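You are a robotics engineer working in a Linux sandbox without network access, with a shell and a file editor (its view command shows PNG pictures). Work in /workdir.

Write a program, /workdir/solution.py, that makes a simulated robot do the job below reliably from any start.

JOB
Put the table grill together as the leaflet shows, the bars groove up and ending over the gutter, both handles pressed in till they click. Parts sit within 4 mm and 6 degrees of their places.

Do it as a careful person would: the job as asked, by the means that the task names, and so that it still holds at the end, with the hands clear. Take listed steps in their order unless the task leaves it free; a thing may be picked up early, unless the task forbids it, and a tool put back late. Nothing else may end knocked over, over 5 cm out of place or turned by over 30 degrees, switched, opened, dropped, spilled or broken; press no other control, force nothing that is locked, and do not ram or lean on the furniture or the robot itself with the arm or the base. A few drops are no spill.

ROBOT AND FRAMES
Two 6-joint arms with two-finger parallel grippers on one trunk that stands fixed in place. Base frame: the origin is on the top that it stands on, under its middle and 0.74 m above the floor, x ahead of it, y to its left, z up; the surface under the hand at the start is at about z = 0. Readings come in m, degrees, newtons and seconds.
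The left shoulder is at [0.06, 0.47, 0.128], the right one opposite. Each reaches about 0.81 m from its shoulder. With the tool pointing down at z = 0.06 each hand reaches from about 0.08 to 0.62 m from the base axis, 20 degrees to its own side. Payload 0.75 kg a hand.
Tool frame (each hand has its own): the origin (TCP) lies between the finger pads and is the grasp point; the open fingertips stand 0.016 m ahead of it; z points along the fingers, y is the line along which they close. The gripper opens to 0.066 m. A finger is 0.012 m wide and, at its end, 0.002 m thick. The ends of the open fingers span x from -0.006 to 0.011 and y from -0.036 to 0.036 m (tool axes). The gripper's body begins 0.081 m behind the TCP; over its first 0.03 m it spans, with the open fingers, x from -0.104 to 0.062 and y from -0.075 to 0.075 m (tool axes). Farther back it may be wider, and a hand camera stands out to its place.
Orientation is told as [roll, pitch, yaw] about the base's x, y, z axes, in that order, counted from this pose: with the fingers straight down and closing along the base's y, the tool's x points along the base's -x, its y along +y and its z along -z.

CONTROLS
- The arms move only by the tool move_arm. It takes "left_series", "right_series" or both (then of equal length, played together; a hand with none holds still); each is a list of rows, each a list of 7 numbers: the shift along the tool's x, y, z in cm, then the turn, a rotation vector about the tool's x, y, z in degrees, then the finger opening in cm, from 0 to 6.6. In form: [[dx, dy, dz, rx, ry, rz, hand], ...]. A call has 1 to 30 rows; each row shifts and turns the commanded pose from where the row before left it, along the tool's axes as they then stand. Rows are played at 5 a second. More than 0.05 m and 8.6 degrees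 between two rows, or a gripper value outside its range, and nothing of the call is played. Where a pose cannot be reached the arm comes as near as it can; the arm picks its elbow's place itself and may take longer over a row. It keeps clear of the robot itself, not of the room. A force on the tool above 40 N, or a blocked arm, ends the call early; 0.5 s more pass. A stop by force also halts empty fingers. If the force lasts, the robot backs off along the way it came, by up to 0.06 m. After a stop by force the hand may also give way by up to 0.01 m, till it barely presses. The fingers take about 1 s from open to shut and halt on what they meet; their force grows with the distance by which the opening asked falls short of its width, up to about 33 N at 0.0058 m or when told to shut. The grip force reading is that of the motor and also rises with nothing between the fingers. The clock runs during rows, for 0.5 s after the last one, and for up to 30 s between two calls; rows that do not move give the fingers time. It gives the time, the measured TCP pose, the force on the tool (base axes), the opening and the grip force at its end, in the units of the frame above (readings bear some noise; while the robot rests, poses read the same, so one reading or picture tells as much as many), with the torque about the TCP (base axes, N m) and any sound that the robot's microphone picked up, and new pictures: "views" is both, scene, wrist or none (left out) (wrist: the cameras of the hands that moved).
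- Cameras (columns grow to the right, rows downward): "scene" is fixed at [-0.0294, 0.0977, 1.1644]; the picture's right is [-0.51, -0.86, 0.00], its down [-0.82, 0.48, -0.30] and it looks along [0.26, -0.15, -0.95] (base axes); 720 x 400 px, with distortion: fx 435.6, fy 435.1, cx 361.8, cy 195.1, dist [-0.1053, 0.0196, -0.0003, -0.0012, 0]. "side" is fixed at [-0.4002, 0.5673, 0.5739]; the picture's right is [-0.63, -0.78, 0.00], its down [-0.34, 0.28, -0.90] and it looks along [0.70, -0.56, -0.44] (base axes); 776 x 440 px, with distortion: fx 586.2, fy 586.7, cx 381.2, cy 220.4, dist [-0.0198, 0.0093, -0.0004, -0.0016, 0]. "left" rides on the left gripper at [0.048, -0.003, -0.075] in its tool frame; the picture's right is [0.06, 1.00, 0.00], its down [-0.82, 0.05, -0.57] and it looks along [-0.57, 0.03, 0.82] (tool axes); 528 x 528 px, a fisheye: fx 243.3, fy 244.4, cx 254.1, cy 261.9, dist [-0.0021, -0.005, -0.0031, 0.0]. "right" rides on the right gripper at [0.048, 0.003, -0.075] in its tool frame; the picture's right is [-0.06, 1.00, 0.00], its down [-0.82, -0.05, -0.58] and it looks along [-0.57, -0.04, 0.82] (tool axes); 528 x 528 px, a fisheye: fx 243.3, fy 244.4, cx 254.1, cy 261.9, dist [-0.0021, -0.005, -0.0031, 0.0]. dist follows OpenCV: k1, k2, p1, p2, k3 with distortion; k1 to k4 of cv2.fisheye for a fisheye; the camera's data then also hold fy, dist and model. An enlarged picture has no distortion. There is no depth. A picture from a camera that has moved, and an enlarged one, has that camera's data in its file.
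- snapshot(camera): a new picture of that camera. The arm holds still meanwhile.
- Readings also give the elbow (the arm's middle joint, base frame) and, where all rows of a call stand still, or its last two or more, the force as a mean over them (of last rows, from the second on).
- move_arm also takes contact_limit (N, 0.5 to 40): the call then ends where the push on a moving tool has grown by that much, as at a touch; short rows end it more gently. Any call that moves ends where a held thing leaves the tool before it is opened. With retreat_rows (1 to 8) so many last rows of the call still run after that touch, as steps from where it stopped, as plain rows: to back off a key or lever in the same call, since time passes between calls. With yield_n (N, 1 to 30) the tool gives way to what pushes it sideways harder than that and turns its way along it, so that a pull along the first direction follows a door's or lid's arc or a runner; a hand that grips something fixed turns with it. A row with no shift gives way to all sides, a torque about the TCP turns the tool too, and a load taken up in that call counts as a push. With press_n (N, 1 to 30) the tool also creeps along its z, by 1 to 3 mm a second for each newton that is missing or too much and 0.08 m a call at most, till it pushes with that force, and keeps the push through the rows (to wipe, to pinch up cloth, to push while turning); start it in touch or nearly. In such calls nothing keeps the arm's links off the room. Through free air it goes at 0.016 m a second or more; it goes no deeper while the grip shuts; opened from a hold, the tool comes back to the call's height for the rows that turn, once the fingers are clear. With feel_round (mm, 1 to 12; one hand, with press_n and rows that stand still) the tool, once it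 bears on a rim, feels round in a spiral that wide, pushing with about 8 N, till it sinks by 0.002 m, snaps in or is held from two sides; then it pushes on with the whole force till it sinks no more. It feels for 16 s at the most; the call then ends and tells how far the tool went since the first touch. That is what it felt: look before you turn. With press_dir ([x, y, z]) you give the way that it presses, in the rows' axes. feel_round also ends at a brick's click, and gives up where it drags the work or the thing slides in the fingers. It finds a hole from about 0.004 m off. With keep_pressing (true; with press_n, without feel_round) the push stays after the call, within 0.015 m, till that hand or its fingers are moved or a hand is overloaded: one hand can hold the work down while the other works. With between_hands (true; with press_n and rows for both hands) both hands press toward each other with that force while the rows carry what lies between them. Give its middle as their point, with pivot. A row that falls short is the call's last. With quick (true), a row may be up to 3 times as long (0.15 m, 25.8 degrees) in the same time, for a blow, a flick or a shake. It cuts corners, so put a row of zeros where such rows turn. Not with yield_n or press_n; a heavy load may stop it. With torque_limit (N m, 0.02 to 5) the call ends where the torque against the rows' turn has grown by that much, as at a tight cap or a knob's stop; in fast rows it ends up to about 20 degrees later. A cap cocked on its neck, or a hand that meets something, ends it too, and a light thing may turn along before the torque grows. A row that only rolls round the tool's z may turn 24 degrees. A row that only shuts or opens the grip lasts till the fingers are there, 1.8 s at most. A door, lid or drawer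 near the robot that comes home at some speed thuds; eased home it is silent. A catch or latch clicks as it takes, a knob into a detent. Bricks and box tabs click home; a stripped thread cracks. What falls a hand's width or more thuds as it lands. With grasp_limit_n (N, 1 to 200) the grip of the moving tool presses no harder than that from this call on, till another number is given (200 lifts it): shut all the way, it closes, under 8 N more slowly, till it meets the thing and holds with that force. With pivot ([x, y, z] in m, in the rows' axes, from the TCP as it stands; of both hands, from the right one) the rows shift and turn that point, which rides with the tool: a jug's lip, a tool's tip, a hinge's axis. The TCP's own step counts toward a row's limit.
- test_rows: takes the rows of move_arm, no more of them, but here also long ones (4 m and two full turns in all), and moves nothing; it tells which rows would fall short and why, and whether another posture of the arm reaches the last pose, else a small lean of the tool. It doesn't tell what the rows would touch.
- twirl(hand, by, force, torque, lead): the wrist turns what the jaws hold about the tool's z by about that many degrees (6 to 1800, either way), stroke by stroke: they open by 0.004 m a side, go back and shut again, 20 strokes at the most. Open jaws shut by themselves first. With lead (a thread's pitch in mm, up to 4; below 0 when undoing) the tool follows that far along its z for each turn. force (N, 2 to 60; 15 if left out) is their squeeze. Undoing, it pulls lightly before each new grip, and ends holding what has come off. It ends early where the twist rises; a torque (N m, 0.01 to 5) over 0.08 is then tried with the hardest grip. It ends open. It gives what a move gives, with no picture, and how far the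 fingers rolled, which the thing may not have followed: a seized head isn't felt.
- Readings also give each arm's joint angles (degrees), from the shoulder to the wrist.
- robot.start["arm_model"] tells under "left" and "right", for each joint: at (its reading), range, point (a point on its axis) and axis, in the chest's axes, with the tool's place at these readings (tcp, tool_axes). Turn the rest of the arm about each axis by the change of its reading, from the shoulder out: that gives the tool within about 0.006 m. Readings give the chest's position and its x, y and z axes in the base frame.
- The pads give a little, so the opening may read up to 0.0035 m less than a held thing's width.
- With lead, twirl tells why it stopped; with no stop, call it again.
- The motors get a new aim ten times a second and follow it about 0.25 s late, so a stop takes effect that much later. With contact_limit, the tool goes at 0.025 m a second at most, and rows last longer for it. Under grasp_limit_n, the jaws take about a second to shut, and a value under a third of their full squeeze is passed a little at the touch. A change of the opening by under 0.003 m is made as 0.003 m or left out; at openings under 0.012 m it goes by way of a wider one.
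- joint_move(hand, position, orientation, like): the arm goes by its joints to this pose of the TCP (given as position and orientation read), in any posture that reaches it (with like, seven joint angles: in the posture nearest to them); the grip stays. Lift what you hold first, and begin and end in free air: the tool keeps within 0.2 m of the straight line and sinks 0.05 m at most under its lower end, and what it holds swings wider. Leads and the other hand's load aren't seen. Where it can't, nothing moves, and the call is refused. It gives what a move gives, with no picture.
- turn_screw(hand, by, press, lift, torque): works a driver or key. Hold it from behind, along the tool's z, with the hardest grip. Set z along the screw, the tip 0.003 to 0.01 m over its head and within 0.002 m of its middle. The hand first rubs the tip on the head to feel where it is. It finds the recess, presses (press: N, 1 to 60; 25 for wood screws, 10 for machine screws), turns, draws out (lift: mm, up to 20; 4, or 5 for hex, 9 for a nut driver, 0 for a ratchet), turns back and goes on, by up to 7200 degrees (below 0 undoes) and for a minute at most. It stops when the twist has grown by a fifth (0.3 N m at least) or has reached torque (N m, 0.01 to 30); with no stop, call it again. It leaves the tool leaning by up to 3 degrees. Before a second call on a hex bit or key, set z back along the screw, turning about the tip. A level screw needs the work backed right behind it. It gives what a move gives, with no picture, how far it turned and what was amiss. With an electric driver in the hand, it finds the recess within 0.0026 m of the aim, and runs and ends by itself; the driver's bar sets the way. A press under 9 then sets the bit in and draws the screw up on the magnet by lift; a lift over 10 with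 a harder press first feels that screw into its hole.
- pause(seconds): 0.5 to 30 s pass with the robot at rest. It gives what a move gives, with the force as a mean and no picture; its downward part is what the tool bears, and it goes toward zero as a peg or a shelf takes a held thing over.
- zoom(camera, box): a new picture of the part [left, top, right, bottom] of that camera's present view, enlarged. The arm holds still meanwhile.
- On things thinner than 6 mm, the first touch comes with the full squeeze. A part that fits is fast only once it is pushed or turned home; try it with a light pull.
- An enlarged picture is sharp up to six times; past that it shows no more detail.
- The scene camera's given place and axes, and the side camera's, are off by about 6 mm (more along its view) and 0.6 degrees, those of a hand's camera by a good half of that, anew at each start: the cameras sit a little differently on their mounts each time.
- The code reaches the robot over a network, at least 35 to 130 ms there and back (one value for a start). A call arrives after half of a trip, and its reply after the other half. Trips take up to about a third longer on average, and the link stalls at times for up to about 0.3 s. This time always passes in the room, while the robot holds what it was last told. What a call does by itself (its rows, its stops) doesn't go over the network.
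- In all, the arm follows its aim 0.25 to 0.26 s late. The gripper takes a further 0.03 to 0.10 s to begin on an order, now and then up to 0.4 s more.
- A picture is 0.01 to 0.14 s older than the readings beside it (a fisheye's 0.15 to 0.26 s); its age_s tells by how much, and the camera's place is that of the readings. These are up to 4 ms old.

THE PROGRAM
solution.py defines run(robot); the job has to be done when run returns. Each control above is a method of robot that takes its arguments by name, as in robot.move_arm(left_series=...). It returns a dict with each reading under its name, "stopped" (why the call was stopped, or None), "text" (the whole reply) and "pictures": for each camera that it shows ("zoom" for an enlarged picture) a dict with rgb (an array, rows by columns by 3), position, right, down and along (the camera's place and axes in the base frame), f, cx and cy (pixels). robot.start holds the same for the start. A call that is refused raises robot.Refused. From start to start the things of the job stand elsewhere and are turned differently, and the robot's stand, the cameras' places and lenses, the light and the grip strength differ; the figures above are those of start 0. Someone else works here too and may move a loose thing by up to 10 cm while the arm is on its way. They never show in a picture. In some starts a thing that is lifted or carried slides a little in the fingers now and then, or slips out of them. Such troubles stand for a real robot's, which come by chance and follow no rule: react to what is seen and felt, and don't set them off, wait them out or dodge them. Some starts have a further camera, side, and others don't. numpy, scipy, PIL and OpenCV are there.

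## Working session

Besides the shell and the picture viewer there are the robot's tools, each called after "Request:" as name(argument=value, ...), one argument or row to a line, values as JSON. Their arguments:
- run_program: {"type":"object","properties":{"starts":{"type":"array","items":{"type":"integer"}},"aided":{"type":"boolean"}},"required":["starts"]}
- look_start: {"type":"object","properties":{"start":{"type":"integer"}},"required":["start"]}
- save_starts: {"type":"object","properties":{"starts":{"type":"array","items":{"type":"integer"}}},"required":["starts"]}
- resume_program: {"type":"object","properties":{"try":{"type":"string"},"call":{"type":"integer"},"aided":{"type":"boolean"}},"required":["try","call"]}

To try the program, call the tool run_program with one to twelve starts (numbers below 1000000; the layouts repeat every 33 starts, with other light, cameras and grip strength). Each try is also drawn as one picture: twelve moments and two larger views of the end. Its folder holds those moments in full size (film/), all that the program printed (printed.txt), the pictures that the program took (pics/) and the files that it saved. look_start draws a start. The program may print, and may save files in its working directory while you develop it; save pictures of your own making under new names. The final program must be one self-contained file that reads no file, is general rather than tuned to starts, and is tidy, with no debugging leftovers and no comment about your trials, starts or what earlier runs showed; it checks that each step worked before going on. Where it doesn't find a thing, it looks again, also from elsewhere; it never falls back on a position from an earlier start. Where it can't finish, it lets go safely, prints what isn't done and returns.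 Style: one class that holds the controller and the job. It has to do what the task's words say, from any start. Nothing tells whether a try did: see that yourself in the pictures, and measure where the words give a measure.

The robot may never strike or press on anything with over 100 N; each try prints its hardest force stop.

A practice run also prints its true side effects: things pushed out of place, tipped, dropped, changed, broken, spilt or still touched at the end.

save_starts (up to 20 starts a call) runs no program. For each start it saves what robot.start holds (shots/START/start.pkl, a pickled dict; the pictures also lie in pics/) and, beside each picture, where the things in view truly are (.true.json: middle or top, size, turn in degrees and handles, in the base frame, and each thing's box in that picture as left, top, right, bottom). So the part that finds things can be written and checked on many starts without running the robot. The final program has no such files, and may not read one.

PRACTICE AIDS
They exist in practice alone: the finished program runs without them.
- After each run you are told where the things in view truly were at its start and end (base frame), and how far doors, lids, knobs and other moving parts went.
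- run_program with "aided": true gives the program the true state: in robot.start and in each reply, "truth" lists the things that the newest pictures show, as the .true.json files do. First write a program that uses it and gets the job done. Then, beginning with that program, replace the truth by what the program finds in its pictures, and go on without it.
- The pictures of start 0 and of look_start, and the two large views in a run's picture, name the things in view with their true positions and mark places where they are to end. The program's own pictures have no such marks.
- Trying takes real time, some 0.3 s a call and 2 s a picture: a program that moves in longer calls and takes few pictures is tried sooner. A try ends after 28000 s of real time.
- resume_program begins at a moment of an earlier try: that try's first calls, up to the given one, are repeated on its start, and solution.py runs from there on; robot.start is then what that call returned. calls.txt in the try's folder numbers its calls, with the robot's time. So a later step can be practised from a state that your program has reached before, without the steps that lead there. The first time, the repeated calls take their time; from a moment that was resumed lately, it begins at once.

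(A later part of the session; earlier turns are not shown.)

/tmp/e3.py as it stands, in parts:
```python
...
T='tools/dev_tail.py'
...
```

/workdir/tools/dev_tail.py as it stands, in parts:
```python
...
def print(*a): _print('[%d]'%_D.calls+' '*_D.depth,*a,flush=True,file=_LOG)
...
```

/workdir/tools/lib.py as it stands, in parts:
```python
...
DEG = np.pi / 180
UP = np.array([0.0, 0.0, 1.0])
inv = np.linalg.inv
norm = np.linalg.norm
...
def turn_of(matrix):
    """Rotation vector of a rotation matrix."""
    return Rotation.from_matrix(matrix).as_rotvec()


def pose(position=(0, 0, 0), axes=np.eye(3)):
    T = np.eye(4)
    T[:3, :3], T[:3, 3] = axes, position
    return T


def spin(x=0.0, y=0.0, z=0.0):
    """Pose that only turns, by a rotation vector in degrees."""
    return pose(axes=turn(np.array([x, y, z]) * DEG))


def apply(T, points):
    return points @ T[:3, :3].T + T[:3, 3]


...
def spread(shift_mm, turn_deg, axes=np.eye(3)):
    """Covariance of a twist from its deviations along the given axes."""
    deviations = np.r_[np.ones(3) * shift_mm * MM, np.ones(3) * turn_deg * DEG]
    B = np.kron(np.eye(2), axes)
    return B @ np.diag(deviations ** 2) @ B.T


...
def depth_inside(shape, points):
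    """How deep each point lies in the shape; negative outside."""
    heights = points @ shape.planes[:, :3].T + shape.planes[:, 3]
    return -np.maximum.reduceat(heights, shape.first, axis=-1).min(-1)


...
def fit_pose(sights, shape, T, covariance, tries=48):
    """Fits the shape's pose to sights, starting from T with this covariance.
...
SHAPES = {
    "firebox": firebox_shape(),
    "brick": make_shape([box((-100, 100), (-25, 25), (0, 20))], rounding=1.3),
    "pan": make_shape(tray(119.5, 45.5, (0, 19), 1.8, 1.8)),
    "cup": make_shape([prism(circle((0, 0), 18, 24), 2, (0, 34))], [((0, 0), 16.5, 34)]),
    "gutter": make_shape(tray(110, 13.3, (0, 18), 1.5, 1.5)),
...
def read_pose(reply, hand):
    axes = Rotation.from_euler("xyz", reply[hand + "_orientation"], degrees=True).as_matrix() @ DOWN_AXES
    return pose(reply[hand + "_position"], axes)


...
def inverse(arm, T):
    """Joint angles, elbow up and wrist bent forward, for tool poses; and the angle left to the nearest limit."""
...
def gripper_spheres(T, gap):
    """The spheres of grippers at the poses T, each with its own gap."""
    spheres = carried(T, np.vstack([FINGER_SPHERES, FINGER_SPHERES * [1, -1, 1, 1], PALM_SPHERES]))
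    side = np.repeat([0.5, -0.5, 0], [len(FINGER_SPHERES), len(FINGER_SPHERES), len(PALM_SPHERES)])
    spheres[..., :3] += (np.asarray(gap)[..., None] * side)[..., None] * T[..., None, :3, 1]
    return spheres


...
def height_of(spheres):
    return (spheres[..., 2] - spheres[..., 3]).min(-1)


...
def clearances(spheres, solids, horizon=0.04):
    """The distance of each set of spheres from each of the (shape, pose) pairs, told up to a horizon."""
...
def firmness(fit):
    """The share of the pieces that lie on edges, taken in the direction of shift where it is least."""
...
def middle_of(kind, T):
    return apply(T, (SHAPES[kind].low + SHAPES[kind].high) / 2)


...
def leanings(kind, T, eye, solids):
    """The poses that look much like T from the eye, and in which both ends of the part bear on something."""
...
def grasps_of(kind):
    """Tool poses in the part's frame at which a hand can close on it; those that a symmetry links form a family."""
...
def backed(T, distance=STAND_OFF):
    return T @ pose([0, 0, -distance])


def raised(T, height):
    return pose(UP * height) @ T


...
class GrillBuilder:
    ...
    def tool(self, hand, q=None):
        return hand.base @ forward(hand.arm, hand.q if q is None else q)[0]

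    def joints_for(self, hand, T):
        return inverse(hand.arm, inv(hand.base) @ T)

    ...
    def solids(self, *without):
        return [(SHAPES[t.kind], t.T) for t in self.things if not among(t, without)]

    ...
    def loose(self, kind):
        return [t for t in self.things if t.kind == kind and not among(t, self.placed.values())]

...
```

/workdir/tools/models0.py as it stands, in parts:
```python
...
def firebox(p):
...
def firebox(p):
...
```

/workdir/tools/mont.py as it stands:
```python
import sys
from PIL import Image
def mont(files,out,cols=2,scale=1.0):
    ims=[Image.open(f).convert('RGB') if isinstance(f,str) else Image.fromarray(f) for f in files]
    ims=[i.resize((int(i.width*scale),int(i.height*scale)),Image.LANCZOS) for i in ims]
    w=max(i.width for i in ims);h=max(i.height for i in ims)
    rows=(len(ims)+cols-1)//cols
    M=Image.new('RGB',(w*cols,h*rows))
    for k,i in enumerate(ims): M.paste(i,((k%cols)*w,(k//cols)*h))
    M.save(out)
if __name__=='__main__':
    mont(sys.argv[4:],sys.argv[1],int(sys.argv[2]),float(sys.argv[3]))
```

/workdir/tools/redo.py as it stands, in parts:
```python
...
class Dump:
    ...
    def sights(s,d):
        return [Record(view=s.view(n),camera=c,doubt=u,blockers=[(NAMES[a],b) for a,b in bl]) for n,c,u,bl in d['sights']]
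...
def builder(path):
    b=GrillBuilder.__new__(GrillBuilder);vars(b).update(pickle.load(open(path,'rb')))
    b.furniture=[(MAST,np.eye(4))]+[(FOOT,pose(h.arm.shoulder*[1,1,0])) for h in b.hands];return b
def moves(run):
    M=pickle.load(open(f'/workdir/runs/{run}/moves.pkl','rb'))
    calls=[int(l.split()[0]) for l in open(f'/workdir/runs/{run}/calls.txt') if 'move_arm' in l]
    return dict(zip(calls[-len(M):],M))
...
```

View /workdir/runs/030_start2/o0425_refit_rail.jpg

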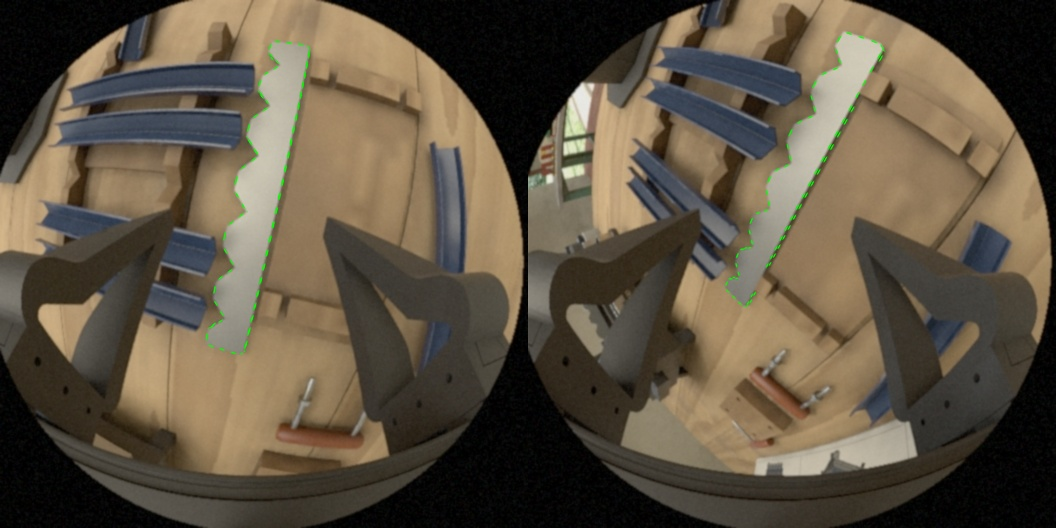

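```bash
cd /workdir; sed -n 1,60p runs/030_start3/dev.txt | cut -c1-230; ls runs/030_start3/*.jpg | head -12
```

```text
[0] take_stock 
[52]  calibrate  [array([ 0. , -0.7, -0. , -0.8, -0.7, -2.4]), array([-0.1, -0.1, -0. , -0.4,  0.5,  0.6])] t=109
[52] take_stock  han:0.54 han:0.53 bar:0.36 n=20 saved t=109 real 161
[52] pick brick 1
[57]    fit refit/brick n=2 sup 0.82/0.83/0.78 firm 0.76 cnt 151 d [2.4 2.3 0.5] [ 7.2 -1.4 -0.2] truth-fit [-0.4  0.4  1.3]  others 
[57]  plan_pick brick brick 1 right cost 2.8 at [ 0.  0. 23.] z [ 0. -0. -1.]
[60]    fit reach_for/brick n=1 sup 0.95/0.93 firm 0.86 cnt 50 d [-0.5 -0.7  0.3] [-0.4  0.   0.2] truth-fit [0. 1. 1.]  others 
[64]  close_on right brick gap 49.9
[65] install right brick 1
[70]    fit weigh/brick n=2 sup 0.86/0.87/0.82 firm 0.50 cnt 104 d [1.5 0.6 0.5] [-0.6 -2.2  0.1] truth-fit [-1.  -0.4  0. ]  others [0.86, 0.86]
[77]  sink right 0.5
[83]    fit seen_at_seat/brick n=2 sup 0.87/0.84/0.86 firm 0.79 cnt 103 d [0.3 1.6 6.5] [ 1.3  6.3 -0.1] truth-fit [-3.2 -0.6 -3.5]  others 
[83]  TROUBLE the brick does not sit right  ['verify']
[83] brick 1: the brick does not sit right
[83] pick brick 1
[91]    fit refit/brick n=2 sup 0.93/0.91/0.90 firm 0.78 cnt 108 d [ 0.1  0.2 -0.4] [ 0.  -0.6  0.1] truth-fit [-1. -0.  1.]  others [0.95, 0.95, 0.95, 0.93, 0.93, 0.92]
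[91]  plan_pick brick brick 1 left cost inf at [-20.  -0.  -3.] z [0. 0. 1.]
[91]  TROUBLE no hand gets at the brick  ['pick']
[91] brick 1: no hand gets at the brick
[91] pick brick 1
[96]    fit refit/brick n=2 sup 0.80/0.85/0.73 firm 0.37 cnt 139 d [ 5.5  2.  -2.4] [ 2.1 -1.3 -0.1] truth-fit [-3.5 -0.4  3.3]  others 
[96]  plan_pick brick brick 1 right cost 7.4 at [ 0.  0. 23.] z [ 0. -0. -1.]
[99]    fit reach_for/brick n=1 sup 0.86/0.84 firm 0.34 cnt 50 d [-0.6 -1.5  0.8] [-0.1  0.1 -0.1] truth-fit [-3.   1.1  2.4]  others 
[103]  close_on right brick gap 49.9
[104] install right brick 1
[110]    fit weigh/brick n=2 sup 0.83/0.85/0.79 firm 0.54 cnt 102 d [-0.2 -2.7  2.1] [ 0.3 -2.2 -0.1] truth-fit [-0.6  1.   0.4]  others [0.83, 0.83]
[119]  sink right 17.6
[124]  sink right 17.3
[129]  sink right 17.2
[134]  sink right 17.3
[139]  sink right 17.3
[144]    fit weigh/brick n=2 sup 0.90/0.94/0.83 firm 0.74 cnt 87 d [0.6 0.8 1.8] [-0.  -1.3  0.2] truth-fit [ 0.2 -0.1 -0. ]  others [0.9, 0.9]
[148]  TROUBLE the hand is held back [-3.   2.1 11.7] [ 1.1  0.1 -0.1] lag [-0.5  1.5  0.4 -0.5 -0.1 -0.6] F [-3.7 -6.1 25. ] q [ 72.2  45.8  48.5  12.8  87.5 -12. ] ['settle']
[148] brick 1: the hand is held back
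[149] put_down right
[161]  sink right -0.1
[164] take_stock 
[190]  calibrate  [array([ 0. , -0.4, -0.1, -0.7, -0.7, -2.4]), array([-0. ,  0.1, -0.1, -0.4,  0.4,  0.8])] t=352
[190] take_stock  han:0.53 bri:0.68! bri:0.58! bar:0.35 n=20 saved t=352 real 554
[190] pick brick 1
[195]    fit refit/brick n=2 sup 0.76/0.66/0.87 firm 0.74 cnt 135 d [ 1.6 -0.4  3.4] [ 0.3 -0.4  0. ] truth-fit [-0.3  0.9  0.6]  others [0.76, 0.76, 0.76, 0.76, 0.61, 0.6]
[195]  plan_pick brick brick 1 right cost 2.8 at [ 0.  0. 23.] z [ 0. -0. -1.]
[198]    fit reach_for/brick n=1 sup 0.92/0.89 firm 0.87 cnt 50 d [-0.1 -0.3 -0.3] [0.1 0.  0. ] truth-fit [-0.2  1.3  0.9]  others 
[204]  close_on right brick gap 49.7
[205] put_down right brick 1
[205]  plan_pick brick brick 1 right cost 3.3 at [-10.   0.  23.] z [ 0. -0. -1.]
[212]  sink right -1.1
[215] pick brick 1
[220]    fit refit/brick n=2 sup 0.84/0.83/0.81 firm 0.77 cnt 150 d [ 0. -0.  0.] [-0. -0.  0.] truth-fit [-0.  -0.7  1.1]  others [0.84, 0.83, 0.83, 0.83, 0.59, 0.54]
[220]  plan_pick brick brick 1 right cost 3.3 at [-10.   0.  23.] z [ 0. -0. -1.]
[223]    fit reach_for/brick n=1 sup 0.94/0.92 firm 0.89 cnt 50 d [-0.4 -0.9 -0.6] [ 0.1 -0.2  0.2] truth-fit [0.3 0.3 1.7]  others 
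[226]  close_on right brick gap 49.7
[227] install right brick 1
[233]    fit weigh/brick n=2 sup 0.92/0.86/0.92 firm 0.84 cnt 90 d [-0.2  0.7  1.6] [-0.6 -0.9  0.2] truth-fit [-0.4 -0.1  0.2]  others [0.92, 0.92]
[241]  sink right 17.8
[246]  sink right 17.5
[251]  sink right 17.1
[256]  sink right 17.1
[261]  sink right 17.0
[266]    fit weigh/brick n=2 sup 0.90/0.95/0.79 firm 0.72 cnt 85 d [0.3 0.4 1.9] [ 1.3 -1.  -0.4] truth-fit [0.1 0.  0.3]  others [0.9, 0.89]
runs/030_start3/o0057_refit_brick.jpg
runs/030_start3/o0060_reach_for_brick.jpg
runs/030_start3/o0070_weigh_brick.jpg
runs/030_start3/o0083_seen_at_seat_brick.jpg
runs/030_start3/o0091_refit_brick.jpg
runs/030_start3/o0096_refit_brick.jpg
runs/030_start3/o0099_reach_for_brick.jpg
runs/030_start3/o0110_weigh_brick.jpg
runs/030_start3/o0144_weigh_brick.jpg
runs/030_start3/o0195_refit_brick.jpg
runs/030_start3/o0198_reach_for_brick.jpg
runs/030_start3/o0220_refit_brick.jpg
```

```bash
cd /workdir; cat > /tmp/e2.py <<'E'
import sys;sys.path.insert(0,'/workdir/tools')
from redo import *
D=Dump('030_start3')
b=builder('/workdir/runs/030_start3/state_0052.pkl')
F=b.firebox.T
for d in D.fits:
    if d['kind']=='brick' and 65<d['call']<92 and d['support']>.8:
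        W=inv(F)@d['out'];print(d['call'],d['who'],'%.2f'%d['support'],W[:3,3]*1000,turn_of(W[:3,:3])/DEG)
M=moves('030_start3')
for c,(kw,r,l) in M.items():
    if 66<=c<=84:
        h=b.hands[1]
        if 'right_series' not in kw: continue
        q=inverse(h.arm,read_pose(r,'right'))[0]+h.offsets
        W=inv(F)@b.tool(h,q)
        print(c,len(kw['right_series']),W[:3,3]*1000,W[:3,2].round(3).tolist(),W[:3,1].round(3).tolist(),'gap',r['right_finger_gap'],'F',F[:3,:3].T@r['right_ft_force'],r['stopped'])
E
OMP_NUM_THREADS=1 python3 /tmp/e2.py; python3 tools/mont.py /tmp/s3a.jpg 1 0.9 runs/030_start3/o0070_weigh_brick.jpg runs/030_start3/o0083_seen_at_seat_brick.jpg
```

```text
70 weigh 0.86 [ -4.2 -34.3 124. ] [   1.6   -9.2 -179.4]
70 weigh 0.86 [ -4.2 -34.1 124. ] [   1.6   -9.1 -179.4]
83 seen_at_seat 0.87 [ -1.5 -35.7  38.5] [-6.4  0.5 -0.1]
91 refit 0.93 [ -0.6 -37.9  34.5] [-6.5  0.4  0.2]
91 refit 0.95 [ -0.9 -37.5  33.7] [-5.5  0.7  0.3]
91 refit 0.92 [ -0.6 -37.9  34.4] [-6.3  0.4  0.2]
91 refit 0.88 [  3.7 -33.1  32.9] [14.7 -0.   0.1]
91 refit 0.87 [  3.6 -33.   32.1] [14.9 -0.2 -0. ]
91 refit 0.89 [  3.6 -33.1  32.7] [14.4  0.   0.1]
91 refit 0.84 [  5.8 -33.   32.7] [15.1  0.8  0.2]
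91 refit 0.86 [  5.5 -32.4  31.1] [15.8  0.7  0.1]
91 refit 0.95 [ -0.4 -35.7  54.6] [172.8   0.   -0.5]
91 refit 0.95 [ -0.3 -35.7  54.4] [173.4   0.2  -0.6]
91 refit 0.93 [ -0.5 -35.6  54. ] [174.    0.4  -0.7]
66 23 [ -2.3 -31.6 144.9] [0.019, -0.137, -0.99] [0.009, -0.991, 0.137] gap 0.0499 F [ 5.2 -1.1 -5.1] None
71 5 [  2.6 -28.5 142.5] [0.014, -0.189, -0.982] [-0.008, -0.982, 0.189] gap 0.0499 F [-7.6  1.  -2.6] None
72 9 [  1.3 -30.5  74.5] [-0.012, -0.189, -0.982] [-0.002, -0.982, 0.189] gap 0.0499 F [-1.6  0.5 -2.8] None
73 1 [  2.3 -34.1  73.1] [-0.002, -0.193, -0.981] [0.003, -0.981, 0.193] gap 0.0499 F [ 0.3  0.  -3.4] None
74 1 [  1.9 -33.7  68. ] [-0.0, -0.191, -0.982] [0.003, -0.982, 0.191] gap 0.0499 F [ 0.1  0.9 -3.6] None
75 1 [  2.  -33.9  65.7] [0.001, -0.191, -0.982] [0.002, -0.982, 0.191] gap 0.0499 F [-1.2  0.4 -2.1] None
76 6 [  2.5 -33.7  57.8] [0.006, -0.189, -0.982] [0.001, -0.982, 0.189] gap 0.0499 F [ 1.2  0.3 -3.5] None
77 5 [  1.7 -33.9  57.1] [0.005, -0.189, -0.982] [0.002, -0.982, 0.189] gap 0.0499 F [ 2.7 -0.9 -1.7] None
78 6 [  1.5 -33.7  56.7] [0.002, -0.195, -0.981] [0.008, -0.981, 0.195] gap 0.0499 F [ 2.8 -2.2  0.8] None
79 1 [  1.5 -33.7  56.8] [0.002, -0.195, -0.981] [0.008, -0.981, 0.195] gap 0.0499 F [ 1.5 -1.7  0.3] None
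80 3 [  0.9 -35.5  57.1] [0.001, -0.205, -0.979] [0.01, -0.979, 0.205] gap 0.0541 F [-0.1 -0.7  2.4] None
81 11 [ -0.3 -22.5 115.3] [-0.005, -0.196, -0.981] [0.015, -0.98, 0.196] gap 0.0559 F [ 4.5 -0.6 -0.7] None
```

View /tmp/s3a.jpg

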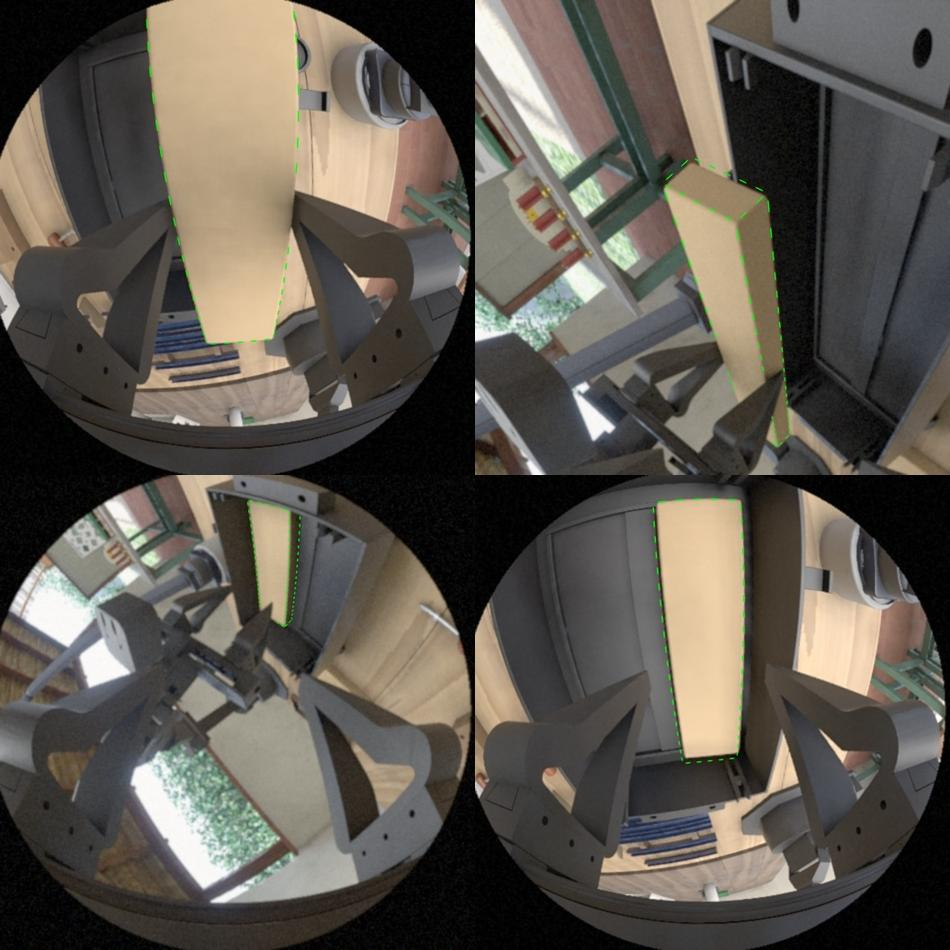

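```bash
cd /workdir; cat > /tmp/e3.py <<'E'
import sys;sys.path.insert(0,'/workdir/tools')
from redo import *
D=Dump('030_start3')
b=builder('/workdir/runs/030_start3/state_0052.pkl')
F=b.firebox.T
f=[d for d in D.fits if d['kind']=='brick' and d['call']==91 and len(d['sights'])>1]
for d in f: print('%.2f %.0f %.2f'%(d['support'],d['count'],(d['support']-.35)*d['count']**.5),(inv(F)@d['out'])[:3,3]*1000)
best=max(f,key=lambda d:(d['support']-.35)*d['count']**.5)
t=b.loose('brick')[0];t.T=best['out']
g=grasps_of('brick')
for h in b.hands:
  tools=t.T@g.T
  slack=np.min([b.joints_for(h,T)[1] for T in (tools,backed(tools),raised(tools,.05))],axis=0)
  u=np.flatnonzero((slack>2*DEG)&(tools[:,2,2]<-.4))
  print(h.name,len(u))
  if not len(u): continue
  sp=gripper_spheres(tools[u],g.width[u]+.006)
  sol=[x for x in b.things if x is not t]
  R=clearances(sp,b.solids(t),.008);H=height_of(sp)
  for k in np.argsort(-np.minimum(R.min(1),H+.003))[:5]:
    s=sp[k];dd=-depth_inside(SHAPES['firebox'],apply(inv(F),s[:,:3]))-s[:,3]
    print(g.width[u[k]]*1000,g.T[u[k]][:3,3]*1000,(inv(F)@tools[u[k]])[:3,2].round(2).tolist(),'room %.1f %s height %.1f'%(R[k].min()*1000,sol[R[k].argmin()].kind,H[k]*1000),apply(inv(F),s[dd.argmin(),:3])*1000,s[dd.argmin(),3]*1000)
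E
OMP_NUM_THREADS=1 python3 /tmp/e3.py
```

```text
0.93 105 5.92 [ -0.6 -37.9  34.5]
0.00 0 -0.00 [ -1.4 -35.6   5.1]
0.95 99 5.93 [ -0.9 -37.5  33.7]
0.92 107 5.96 [ -0.6 -37.9  34.4]
0.88 108 5.56 [  3.7 -33.1  32.9]
0.87 90 4.90 [  3.6 -33.   32.1]
0.89 108 5.57 [  3.6 -33.1  32.7]
0.44 129 1.03 [ -0.7 -34.1  59. ]
0.84 114 5.26 [  5.8 -33.   32.7]
0.86 116 5.46 [  5.5 -32.4  31.1]
0.76 86 3.81 [ 1.8 -8.7 26.5]
0.37 133 0.18 [  2.  -22.6  46.6]
0.47 89 1.12 [  1.9 -22.5  34.4]
0.55 133 2.33 [  5.7 -27.9  66.9]
0.44 104 0.95 [  4.8 -18.1  61.6]
0.54 93 1.81 [  3.7 -29.5  50.4]
0.95 96 5.84 [ -0.4 -35.7  54.6]
0.95 99 5.98 [ -0.3 -35.7  54.4]
0.63 136 3.21 [  1.  -33.6  60.7]
0.93 109 6.04 [ -0.5 -35.6  54. ]
left 250
50.0 [-21.4  -2.9  -5.5] [0.17, -0.27, -0.95] room -0.8 firebox height 35.1 [-25.3  -8.5  35.1] 0.0
50.0 [-21.4  -2.9  -5.5] [0.17, -0.27, -0.95] room -0.8 firebox height 35.1 [-25.3  -8.5  35.1] 0.0
50.0 [-22.7  -3.   -5.8] [0.34, -0.26, -0.91] room -0.8 firebox height 35.1 [-23.7  -8.5  35.1] 0.0
50.0 [-22.7  -3.   -5.8] [0.34, -0.26, -0.91] room -0.8 firebox height 35.1 [-23.7  -8.5  35.1] 0.0
50.0 [-17.3  -3.   -5.8] [-0.35, -0.26, -0.9] room -0.8 firebox height 35.1 [-17.9  -8.5  35.1] 0.0
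right 137
50.0 [-16.   -2.9  -5.6] [-0.51, -0.24, -0.83] room -0.8 firebox height 35.1 [-19.6  -8.5  35.1] 0.0
50.0 [-17.3  -3.   -5.8] [-0.35, -0.26, -0.9] room -0.8 firebox height 35.1 [-17.9  -8.5  35.1] 0.0
50.0 [-17.3  -3.   -5.8] [-0.35, -0.26, -0.9] room -0.8 firebox height 35.1 [-17.9  -8.5  35.1] 0.0
50.0 [-18.6  -2.9  -5.5] [-0.18, -0.27, -0.95] room -0.8 firebox height 35.1 [-16.3  -8.5  35.1] 0.0
50.0 [-18.6  -2.9  -5.5] [-0.18, -0.27, -0.95] room -0.8 firebox height 35.1 [-16.3  -8.5  35.1] 0.0
```

```bash
cd /workdir; for s in 5 7 13 15; do python3 tools/sumrun.py 030_start$s | cut -c1-200 | grep -v "^ bar [0-9].*s-\?[01]  \[" ; done
```

```text
== 030_start5
 calibrate[51] STOCK t=112
 brick 1[81] (han:0.54 han:0.53 bar:0.47 n=20) R2 s-0  [-1.4 0.8 -0.1] [-1. 0.1 -0. ] t=158
 brick 2[116] R6 s-0  [ 0.8 0.5 -0.8] [ 0.2 0.4 -0.3] t=221
 ember pan[153] R0 s-0  [0.6 0.2 0.3] [ 0.3 -0.3 0.3] t=294
 grease cup[191] R2 s0  [-0.1 1.1 -0.3] [ 0.1 -0.9 -0.6] t=366
 gutter[309] R9 
     !![208] the fingers did not close on the gutter as they should  close_on R12 
     !![227] the fingers did not close on the gutter as they should  close_on R9 
     !![241] the fingers did not close on the gutter as they should  close_on STOCK 
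     strays 4s [('1.70'  ([ 366.1 -142.9 88.1])) ('1.61'  ([ 366.6 -143.7 76.4])) ('1.38'  ([ 382.5 -121. 87.5])) ('1.34'  ([ 355.5 -162.9 72.1]))] truth [( ([ 363. -143. 91.]) 15)] (han:0.54 bar:0.47
 upper rail[342] L2 s0  [-0.3 1. 0.4] [0.5 0. 0.2] t=644
 lower rail[375] L1 s0  [-0.7 0.6 0.1] [ 0.9 -0. -0. ] t=701
 handle 1[760] R11 HO s1  [-0.3 -0.3 1.7] [-0.1 -1.1 0.5] t=1428
 handle 2[833] PRESS s0 <heard: snap> L13 HO s1  [-0.3 0.2 1.5] [ 0.4 0.7 -0. ] t=1562
 END sim 1[857] PRESS s0 <heard: snap> sim 1621 real 2391
== 030_start7
 calibrate[50] STOCK t=114
 brick 1[148] (han:0.54 bar:0.44 n=20) R13 
     !![62] the hand is held back -3.7  1.1 15.3  0.2 -0.2  0.  lag -0.8  2.3  0.8 -0.3 -0.2  0.1 F -9.3 -8.9 23.6 q  59.   24.3  94.5 -10.1   R13 HO HO HO s0  [-0.7 0.2 -0.7] [-1. -0.5 0.1] t=320
 brick 2[263] R13 
     !![156] the brick has gone  reach_for STOCK (han:0.60! bri:0.78! bar:0.45 n=20) R13 HO HO HO s0  [ 0.7 -0.2 -0.7] [0.8 0.3 0. ] t=567
 ember pan[318] R10 HO s-1  [1.4 1. 0.8] [0.6 0.3 0.2] t=691
 grease cup[356] R2 s-0  [-0.5 1.4 -0.3] [ 1.6 0.8 -0.4] t=755
 gutter[391] R0 s-0  [-0.1 -0.4 -0.9] [-0.5 0.1 0.1] t=814
 upper rail[427] L0 s1  [0.8 0.6 0.7] [1.6 0.3 0.3] t=880
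 lower rail[462] L0 s0  [-1.2 0.2 0.3] [ 1.2 0.2 -0. ] t=941
 handle 1[717] L5 s0  [ 0.3 -0.3 1.5] [0.2 0.2 0.1] t=1383
 handle 2[785] PRESS s-0 <heard: snap> L12 HO s0  [-0.3 0.1 0.7] [ 0.1 -0.2 0.4] t=1514
 END sim 1[804] PRESS s0 <heard: snap> sim 1559 real 2279
== 030_start13
 calibrate[52] STOCK t=116
 brick 1[82] (han:0.55 bar:0.48 n=20) R2 s0  [ 0.3 -0.1 -0.4] [-0.1 -0. -0.1] t=164
 brick 2[124] R3 s2 s-1  [ 0.3 0.3 -0.6] [ 1.1 0.1 -0.3] t=231
 ember pan[162] R0 s-0  [0.8 1.2 0.2] [ 0.4 0.2 -0.1] t=298
 grease cup[209] R2 s5 s5 s0  [-0.4 0.2 -0.1] [ 0.5 -0.4 -0.1] t=374
 gutter[251] R0 s3 s-1  [-0.1 0. -0.1] [-0.6 0.5 -0.7] t=450
 upper rail[282] L1 s-0  [-1.1 -0.3 0.2] [-0.3 -0.1 -0. ] t=505
 lower rail[316] L0 s1  [-0. -1.1 0.1] [-1.3 0. -0. ] t=567
 bar 1[353] L0 s2  [-0.4 0.6 0.3] [0. 0.3 0.4] t=628
 bar 2[385] L3 s2  [-0. -0.1 2.3] [-0.2 1.1 0.2] t=680
 handle 1[584] L2 s0  [-0.6 -0.3 1.6] [0.2 0.6 0.1] t=1047
 handle 2[656] PRESS s-0 <heard: snap> R12 HO s0  [-0.1 0.3 0.7] [-0.2 -0.3 0.2] t=1178
 END sim 1[678] PRESS s1 <heard: snap> sim 1236 real 1891
== 030_start15
 calibrate[54] STOCK t=125
 brick 1[84] (han:0.54 bar:0.43 n=20) R2 s-0  [-0. 0.4 0.2] [-0.4 -0. 0.1] t=176
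 brick 2[116] R2 s0  [ 0.3 -0.3 -0.1] [-0.6 -0.4 -0.2] t=237
 ember pan[155] R0 s-0  [-1.8 -1.3 0.7] [ 0.1 0. -0.2] t=317
 grease cup[194] R2 s0  [-0.4 -0.5 1.3] [-0. 0.3 0. ] t=389
 gutter[229] R0 s2  [ 0.2 -0.7 -1. ] [-0.2 0.2 0. ] t=455
 upper rail[262] L1 s0  [ 0.6 -0.4 0.4] [-0.2 0.1 0. ] t=515
 lower rail[298] L1 s1  [0.4 0.4 1.3] [0.2 0.2 0.2] t=578
 bar 1[341] L1 
     !![320] the bar has shifted in the fingers  install s1  [0.2 0.6 0.4] [0. 1.6 0.1] t=661
 bar 4[468] L8 
     !![430] out of reach  install glide HO s0  [0.1 1.5 0.5] [-0. 0.2 -0.1] t=912
 handle 1[648] R2 s0  [-0.2 0.1 1. ] [-0. 0.3 -0.1] t=1242
 handle 2[707] PRESS s0 <heard: snap> R4 s1  [1.1 0.3 1.4] [ 0.4 -0.3 0.5] t=1344
 END sim 1[725] PRESS s-0 <heard: snap> sim 1395 real 2079
```

```bash
cd /workdir; awk -F'[][]' '$2>=191 && $2<=262' runs/030_start5/dev.txt | cut -c1-210; echo; awk -F'[][]' '$2>=50 && $2<=160' runs/030_start7/dev.txt | cut -c1-210
```

```text
[191]    fit seen_at_seat/cup n=2 sup 0.83/0.90/0.71 firm 0.81 cnt 74 d [ 1.1 -0.  -0.3] [-0.9  0.  -0.6] truth-fit [-3.1 -0.1 -0.5]  others 
[191]  verify grease cup cup off seat [-0.1  1.1 -0.3] [ 0.1 -0.9 -0.6]
[191] build_in grease cup saved t=366 real 560
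[191] pick gutter
[199]    fit refit/gutter n=2 sup 0.79/0.68/0.88 firm 0.33 cnt 247 d [-1.7 -8.   3.7] [ 0.9 -7.5  0.3] truth-fit [ 1.2  9.2 -6.8]  others [0.79, 0.73, 0.64]
[199]  plan_pick gutter gutter right cost 8.6 at [ 26.4 -12.8   9. ] z [-0.2  1.  -0. ]
[203]    fit reach_for/gutter n=1 sup 0.74/0.72 firm 0.33 cnt 46 d [ 1.8  1.2 -0.7] [ 0.   0.2 -0.1] truth-fit [-0.6  8.  -6.1]  others 
[208]  TROUBLE the fingers did not close on the gutter as they should  ['close_on']
[208] gutter: the fingers did not close on the gutter as they should
[209] pick gutter
[215]    fit refit/gutter n=2 sup 0.63/0.58/0.66 firm 0.56 cnt 181 d [ -0.4   4.9 -10.1] [ 1.2 -3.8  0.3] truth-fit [-3.3  2.   4.7]  others 
[215]  plan_pick gutter gutter right cost 11.7 at [-25. -12.   9.] z [ 0.  1. -0.]
[220]    fit reach_for/gutter n=1 sup 0.79/0.77 firm 0.58 cnt 47 d [-0.3  0.2  1.5] [-1.2 -0.1 -0.3] truth-fit [-3.   1.9  3.2]  others 
[227]  TROUBLE the fingers did not close on the gutter as they should  ['close_on']
[227] gutter: the fingers did not close on the gutter as they should
[228] pick gutter
[233]    fit refit/gutter n=2 sup 0.81/0.84/0.77 firm 0.57 cnt 237 d [-3.   1.4  4.1] [ 2.  -5.6 -0.1] truth-fit [-0.2  0.3 -0. ]  others 
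[233]  plan_pick gutter gutter right cost 9.3 at [-25. -12.   9.] z [ 0.  1. -0.]
[237]    fit reach_for/gutter n=1 sup 0.82/0.80 firm 0.71 cnt 47 d [0.1 0.4 0.9] [0.4 0.3 0. ] truth-fit [-0.3 -0.1 -0.9]  others 
[241]  TROUBLE the fingers did not close on the gutter as they should  ['close_on']
[241] gutter: the fingers did not close on the gutter as they should
[242] take_stock 
[242]  check_grill 

[50]  calibrate  [array([ 0.2, -0.3, -0.1, -1.4,  0.4,  3.4]), array([-0.6,  0.2, -0.1,  1.3,  2.2, -0.2])] t=114
[50] take_stock  han:0.54 bar:0.44 n=20 saved t=115 real 154
[50] pick brick 1
[55]    fit refit/brick n=2 sup 0.73/0.74/0.71 firm 0.63 cnt 155 d [ 1.7 -0.5  0.4] [ 0.9 -1.6  0.1] truth-fit [2.  0.9 1.1]  others 
[55]  plan_pick brick brick 1 right cost 13.3 at [-8.6  0.  23.8] z [-0.2 -0.  -1. ]
[58]    fit reach_for/brick n=1 sup 0.95/0.92 firm 0.75 cnt 43 d [ 0.1 -0.5 -0.3] [-0.1  0.1  0.1] truth-fit [1.9 1.3 1.4]  others 
[62]  TROUBLE the hand is held back [-3.7  1.1 15.3] [ 0.2 -0.2  0. ] lag [-0.8  2.3  0.8 -0.3 -0.2  0.1] F [-9.3 -8.9 23.6] q [ 59.   24.3  94.5 -10.1  55.7  64.3] ['settle']
[62] brick 1: the hand is held back
[63] pick brick 1
[67]    fit refit/brick n=2 sup 0.78/0.72/0.81 firm 0.73 cnt 142 d [-0.3  0.5  1.1] [ 0.3  0.3 -0.1] truth-fit [4.3 1.3 0.2]  others 
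[67]  plan_pick brick brick 1 right cost 13.2 at [10.  0. 23.] z [ 0. -0. -1.]
[70]    fit reach_for/brick n=1 sup 0.92/0.90 firm 0.86 cnt 50 d [-0.5  0.2 -0.3] [-0.2  0.4  0.1] truth-fit [4.7 1.  0.5]  others 
[74]  close_on right brick gap 49.6
[75] hand_over right 
[81]    fit weigh/brick n=2 sup 0.88/0.87/0.86 firm 0.87 cnt 111 d [-1.  -0.8  0.5] [-0.   0.  -0.7] truth-fit [ 3.1  2.  -0.6]  others [0.88, 0.88]
[84]    fit reach_for/brick n=1 sup 0.86/0.84 firm 0.82 cnt 49 d [-0.4 -0.8 -0.6] [-0.8  0.3  0.2] truth-fit [ 4.1  2.6 -0.1]  others 
[89]  close_on left brick gap 49.6
[93] hand_over left 
[99]    fit weigh/brick n=2 sup 0.82/0.86/0.75 firm 0.77 cnt 93 d [ 0.8 -1.  -0.2] [ 0.6  0.2 -0.3] truth-fit [4.3 2.9 0.3]  others [0.82, 0.82]
[103]    fit reach_for/brick n=1 sup 0.87/0.85 firm 0.78 cnt 43 d [ 0.3  1.5 -0.1] [ 0.1 -0.2  0.1] truth-fit [ 4.1  2.1 -0.4]  others 
[106]  close_on right brick gap 49.6
[109] hand_over right 
[117]    fit weigh/brick n=2 sup 0.89/0.88/0.86 firm 0.73 cnt 91 d [ 1.3  0.4 -0.6] [-0.9  0.6  0.4] truth-fit [ 3.1  0.7 -0.3]  others [0.89, 0.89]
[120]    fit reach_for/brick n=1 sup 0.81/0.79 firm 0.66 cnt 50 d [-0.9 -0.9 -0.1] [-0.1 -0.2 -0.5] truth-fit [ 4.1  2.  -1.1]  others 
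[125]  close_on left brick gap 49.6
[129] install left brick 1
[135]    fit weigh/brick n=2 sup 0.86/0.88/0.81 firm 0.76 cnt 89 d [-0.3  0.3 -1.8] [ 1.5 -0.8 -0.1] truth-fit [3.  0.1 0.9]  others [0.86, 0.86]
[142]  sink left 0.1
[148]    fit seen_at_seat/brick n=2 sup 0.97/0.95/0.50 firm 0.90 cnt 57 d [-0.6  0.4 -0.7] [-1.1 -0.2  0.1] truth-fit [ 3.6 -0.   0.7]  others 
[148]  verify brick 1 brick off seat [-0.7  0.2 -0.7] [-1.  -0.5  0.1]
[148] build_in brick 1 saved t=320 real 481
[148] pick brick 2
[154]    fit refit/brick n=2 sup 0.57/0.58/0.55 firm 0.60 cnt 75 d [ 3.3 12.7 11.7] [ 3.7 -1.1 -5.4] truth-fit [-58.3 -36.6 -35.3]  others [0.57, 0.57, 0.55, 0.52, 0.51, 0.4]
[154]  plan_pick brick brick 2 right cost 13.2 at [-10.  -0.  -3.] z [0. 0. 1.]
[156]    fit reach_for/brick n=1 sup 0.38/0.39 firm 0.12 cnt 47 d [-0.4 -1.7 -0.3] [ 0.   1.7 -0.7] truth-fit [-57.9 -34.9 -34.9]  others 
[156]  TROUBLE the brick has gone  ['reach_for']
[156] brick 2: the brick has gone
[156] take_stock 
[156]  check_grill 
```

```bash
cd /workdir; python3 tools/mont.py /tmp/s5a.jpg 1 0.62 runs/030_start5/o0199_refit_gutter.jpg runs/030_start5/o0233_refit_gutter.jpg runs/030_start7/o0055_refit_brick.jpg runs/030_start7/o0154_refit_brick.jpg; cat > /tmp/e4.py <<'E'
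import sys;sys.path.insert(0,'/workdir/tools')
from redo import *
D=Dump('030_start5')
for d in D.fits:
    if d['kind']=='gutter' and d['call'] in (199,215,233,237):
        print(d['call'],d['who'],'%.2f %.0f'%(d['support'],d['count']),middle_of('gutter',d['out'])*1000,d['out'][:3,2].round(2).tolist(),[(t['centre'],t['tilt']) for t in d['truth'] if 'gutter' in t['name']])
M=moves('030_start5')
for c,(kw,r,l) in M.items():
    if 203<=c<=209 or 237<=c<=242: print(c,r['right_position'],r['right_finger_gap'],r['right_ft_force'])
E
OMP_NUM_THREADS=1 python3 /tmp/e4.py
```

```text
199 refit 0.73 294 [ 535.8 -299.5    8. ] [-0.02, 0.0, 1.0] [([0.533, -0.299, 0.009], 0)]
199 refit 0.64 173 [ 531.  -296.    13.4] [0.99, 0.16, 0.05] [([0.533, -0.299, 0.009], 0)]
199 refit 0.79 247 [ 531.8 -308.2   15.8] [-0.98, -0.16, -0.13] [([0.533, -0.299, 0.009], 0)]
215 refit 0.63 181 [ 533.3 -302.     4.3] [-0.97, -0.16, -0.2] [([0.53, -0.3, 0.009], 0)]
233 refit 0.81 237 [ 530.2 -300.3    9. ] [-0.94, -0.15, -0.29] [([0.53, -0.3, 0.009], 0)]
203 [0.5225, -0.2793, 0.051] 0.034 [0.4, 0.7, 0.8]
204 [0.5227, -0.2791, 0.0505] 0.034 [0.4, -0.8, 1.6]
205 [0.5225, -0.2779, 0.0502] 0.034 [3.0, 1.9, -0.5]
206 [0.5262, -0.282, 0.0283] 0.034 [-0.7, -0.5, 1.4]
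207 [0.5262, -0.2823, 0.0278] 0.027 [-1.6, 0.0, 3.0]
208 [0.5265, -0.2828, 0.0268] 0.03 [1.4, 0.7, 0.4]
209 [0.5212, -0.2789, 0.0834] 0.03 [0.5, -0.3, -1.1]
237 [0.5209, -0.3264, 0.0421] 0.0335 [-0.2, 0.2, 0.3]
238 [0.532, -0.3238, 0.0264] 0.034 [-1.9, -0.9, 4.0]
239 [0.5328, -0.3235, 0.0255] 0.0345 [1.9, -0.1, 7.2]
240 [0.5328, -0.3236, 0.0253] 0.0345 [4.1, 1.3, 9.7]
241 [0.5315, -0.3241, 0.0229] 0.0307 [1.6, 0.6, 11.0]
242 [0.5132, -0.3277, 0.064] 0.0318 [0.2, -0.4, -2.7]
```

View /tmp/s5a.jpg

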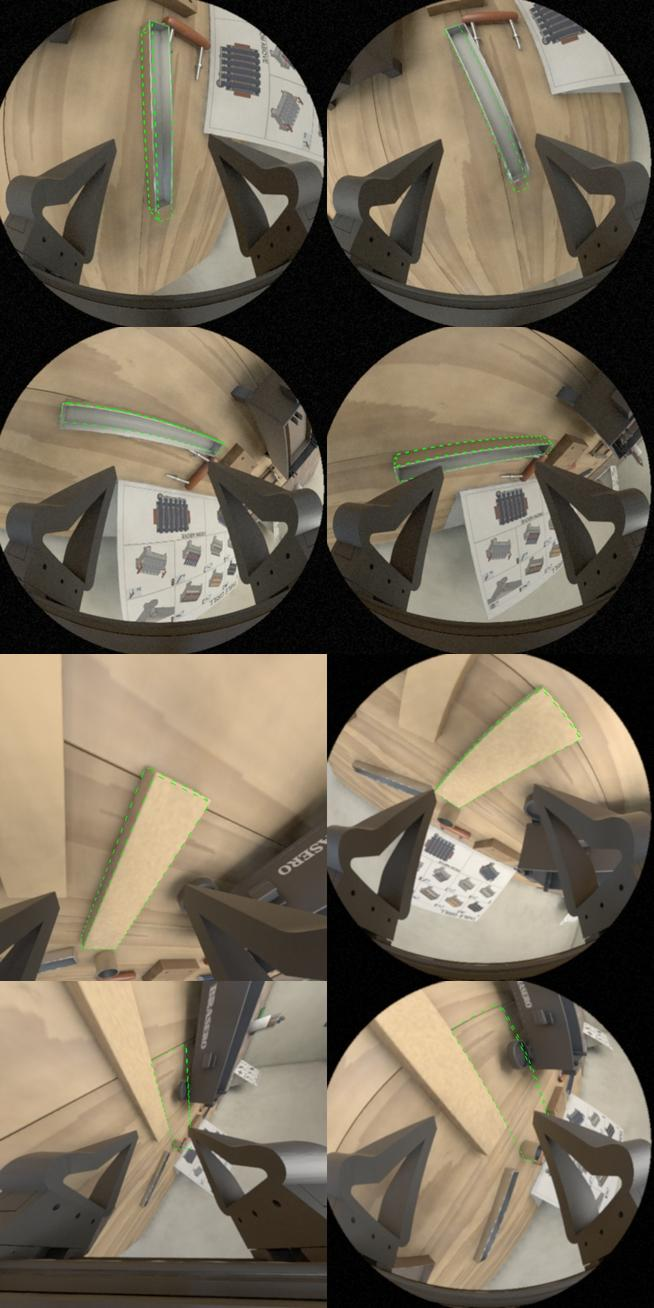

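```bash
cd /workdir; cat > /tmp/e5.py <<'E'
import sys;sys.path.insert(0,'/workdir/tools')
from redo import *
D=Dump('030_start7')
b=builder('/workdir/runs/030_start7/state_0050.pkl')
B=[d for d in D.fits if d['call']==58 and d['kind']=='brick'][0]['out']
B2=[d for d in D.fits if d['call']==70 and d['kind']=='brick'][0]['out']
t=min(b.loose('brick'),key=lambda t:norm((t.T-B)[:3,3]));t.T=B
print('moved',(inv(B)@B2)[:3,3]*1000,turn_of((inv(B)@B2)[:3,:3])/DEG)
M=moves('030_start7');h=b.hands[1]
for c,(kw,r,l) in M.items():
    if 57<=c<=62 or 69<=c<=74:
        q=inverse(h.arm,read_pose(r,'right'))[0]+h.offsets;T=b.tool(h,q)
        sp=gripper_spheres(T,r['right_finger_gap'])
        R=clearances(sp,b.solids());o=np.argsort(R)[:2]
        print(c,(inv(B if c<65 else B2)@T)[:3,3]*1000,r['right_finger_gap'],r['right_ft_force'],[(b.things[k].kind,round(R[k]*1000,1),apply(inv(T),sp[(-depth_inside(SHAPES[b.things[k].kind],apply(inv(b.things[k].T),sp[:,:3]))-sp[:,3]).argmin(),:3])*1000) for k in o])
E
OMP_NUM_THREADS=1 python3 /tmp/e5.py
```

```text
Traceback (most recent call last):
  File "/tmp/e5.py", line 5, in <module>
    B=[d for d in D.fits if d['call']==58 and d['kind']=='brick'][0]['out']
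      ~~~~~~~~~~~~~~~~~~~~~~~~~~~~~~~~~~~~~~~~~~~~~~~~~~~~~~~~~~~^^^
IndexError: list index out of range
```

```bash
cd /workdir; sed -i "s/d\['call'\]==58 and/d['call'] in(57,58) and/; s/d\['call'\]==70 and/d['call'] in(69,70) and/" /tmp/e5.py; OMP_NUM_THREADS=1 python3 /tmp/e5.py; sed -n 55,64p runs/030_start7/calls.txt | cut -c1-150
```

```text
moved [ 83.7 101.9   2.4] [   0.7    1.2 -169.8]
58 [-4.7 -1.  49.4] 0.0661 [-0.2, 1.1, 0.6] [('brick', np.float64(12.3), array([  6. , -34.5,  16. ])), ('firebox', np.float64(18.2), array([10.4, 41. ,  1. ]))]
59 [-5.   1.3 46.3] 0.0661 [1.1, 0.2, 0.8] [('brick', np.float64(9.4), array([ 6. , 34.5, 16. ])), ('firebox', np.float64(18.0), array([11.8, 43.1, -4. ]))]
60 [-4.5  1.8 45.6] 0.0661 [0.2, -0.6, 0.5] [('brick', np.float64(8.6), array([ 6. , 34.6, 16. ])), ('firebox', np.float64(17.8), array([11.8, 43.1, -4. ]))]
61 [-3.1  1.5 45.7] 0.0661 [-1.5, -2.9, 0.3] [('brick', np.float64(8.6), array([ 6. , 34.5, 16. ])), ('firebox', np.float64(17.3), array([11.8, 43.1, -4. ]))]
62 [-5.  -1.3 38.9] 0.0661 [-9.3, -8.9, 23.6] [('brick', np.float64(6.7), array([ -6., -33.,  16.])), ('firebox', np.float64(15.1), array([11.8, 43.1, -4. ]))]
70 [12.4  0.3 49.5] 0.0661 [0.9, 0.7, 0.6] [('brick', np.float64(15.3), array([-6. , 34.6, 16. ])), ('brick', np.float64(31.3), array([ 10.4, -41. ,   1. ]))]
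71 [10.  -1.6 46.3] 0.0661 [0.0, 1.4, 0.4] [('brick', np.float64(12.1), array([-6. , 34.5, 16. ])), ('brick', np.float64(31.4), array([ 11.8, -43.1,  -4. ]))]
72 [ 9.8 -0.  46. ] 0.0661 [-0.1, 0.3, -0.2] [('brick', np.float64(11.6), array([-6. , 34.5, 16. ])), ('brick', np.float64(31.5), array([ 11.8, -43.1,  -4. ]))]
73 [10.5  1.2 22.4] 0.0661 [0.2, 0.0, 1.8] [('brick', np.float64(7.2), array([ 6. , 33.1, 16. ])), ('brick', np.float64(22.4), array([ 16.2, -49.5, -19. ]))]
74 [10.   1.2 21.9] 0.0496 [1.0, 1.9, 4.2] [('brick', np.float64(-1.0), array([ 6. , 24.8, 16. ])), ('brick', np.float64(26.8), array([ 17.6, -43.4, -24. ]))]
55 122.9 s snapshot
56 128.1 s move_arm
57 128.2 s snapshot
58 130.1 s move_arm
59 131.0 s move_arm
60 131.8 s move_arm
61 132.7 s move_arm
62 134.9 s move_arm
63 137.7 s move_arm
64 141.8 s move_arm
```

```bash
cd /workdir
cat > /tmp/b1.py <<'E'
import sys;sys.path.insert(0,'/workdir/tools')
from redo import *
import collections
KIND={'grill firebox':'firebox','fire brick':'brick','ember pan':'pan','grease cup':'cup','grease gutter':'gutter','notched rail':'rail','grooved grill bar':'bar','wooden grill handle':'handle'}
out=[]
for run in sys.argv[2:]:
    D=Dump(run);G=collections.defaultdict(list)
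    for d in D.fits:
        if d['who']=='refit' and len(d['sights'])>1: G[d['call'],len(d['sights'])].append(d)
    n=collections.Counter()
    for (call,ns),ds in G.items():
        k=ds[0]['kind'];n[k]+=1
        if n[k]>(4 if k=='bar' else 3): continue
        S=D.sights(ds[0]);sh=SHAPES[k]
        best=max(ds,key=lambda d:(d['support']-.35)*d['count']**.5)
        tr=min([t for t in ds[0]['truth'] if KIND.get(t['name'])==k] or [dict(centre=[9,9,9],tilt=0)],key=lambda t:norm(t['centre']-middle_of(k,best['out'])))
        solids=[b for b in S[0].blockers if any(b[0] is s for s in SHAPES.values())]
        mid=pose(middle_of(k,np.eye(4)));C=[]
        poses=[(d['T'],d['cov'],48) for d in ds[:10]]
        for roll in range(0,180 if k=='brick' else 360,30):
            poses+=[(T,spread(7,(12,4,3),T[:3,:3]),16) for T in leanings(k,ds[0]['T']@mid@spin(x=roll)@inv(mid),ds[0]['T'][:3,3]+UP,solids)[:1]]
        for T,cov,tries in poses:
            f=fit_pose(S,sh,T,cov,tries)
            if f.count: C.append(dict(T=f.T,sup=f.support,firm=firmness(f),cnt=f.count,each=f.each,found=(f.found.jacobian[:,:6],f.found.weight,f.agreement)))
        out.append(dict(run=run,call=call,kind=k,truth=tr,C=C,solids=[([n for n,s in SHAPES.items() if s is a][0],b) for a,b in solids]))
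pickle.dump(out,open(sys.argv[1],'wb'))
E
(OMP_NUM_THREADS=1 python3 /tmp/b1.py /tmp/b1a.pkl 030_start2 030_start5 030_start3 &  OMP_NUM_THREADS=1 python3 /tmp/b1.py /tmp/b1b.pkl 030_start7 030_start13 030_start15; wait); ls -la /tmp/b1?.pkl
```

```text
-rw-r--r-- 1 agent agent 5197678 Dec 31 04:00 /tmp/b1a.pkl
-rw-r--r-- 1 agent agent 8508025 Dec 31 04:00 /tmp/b1b.pkl
```

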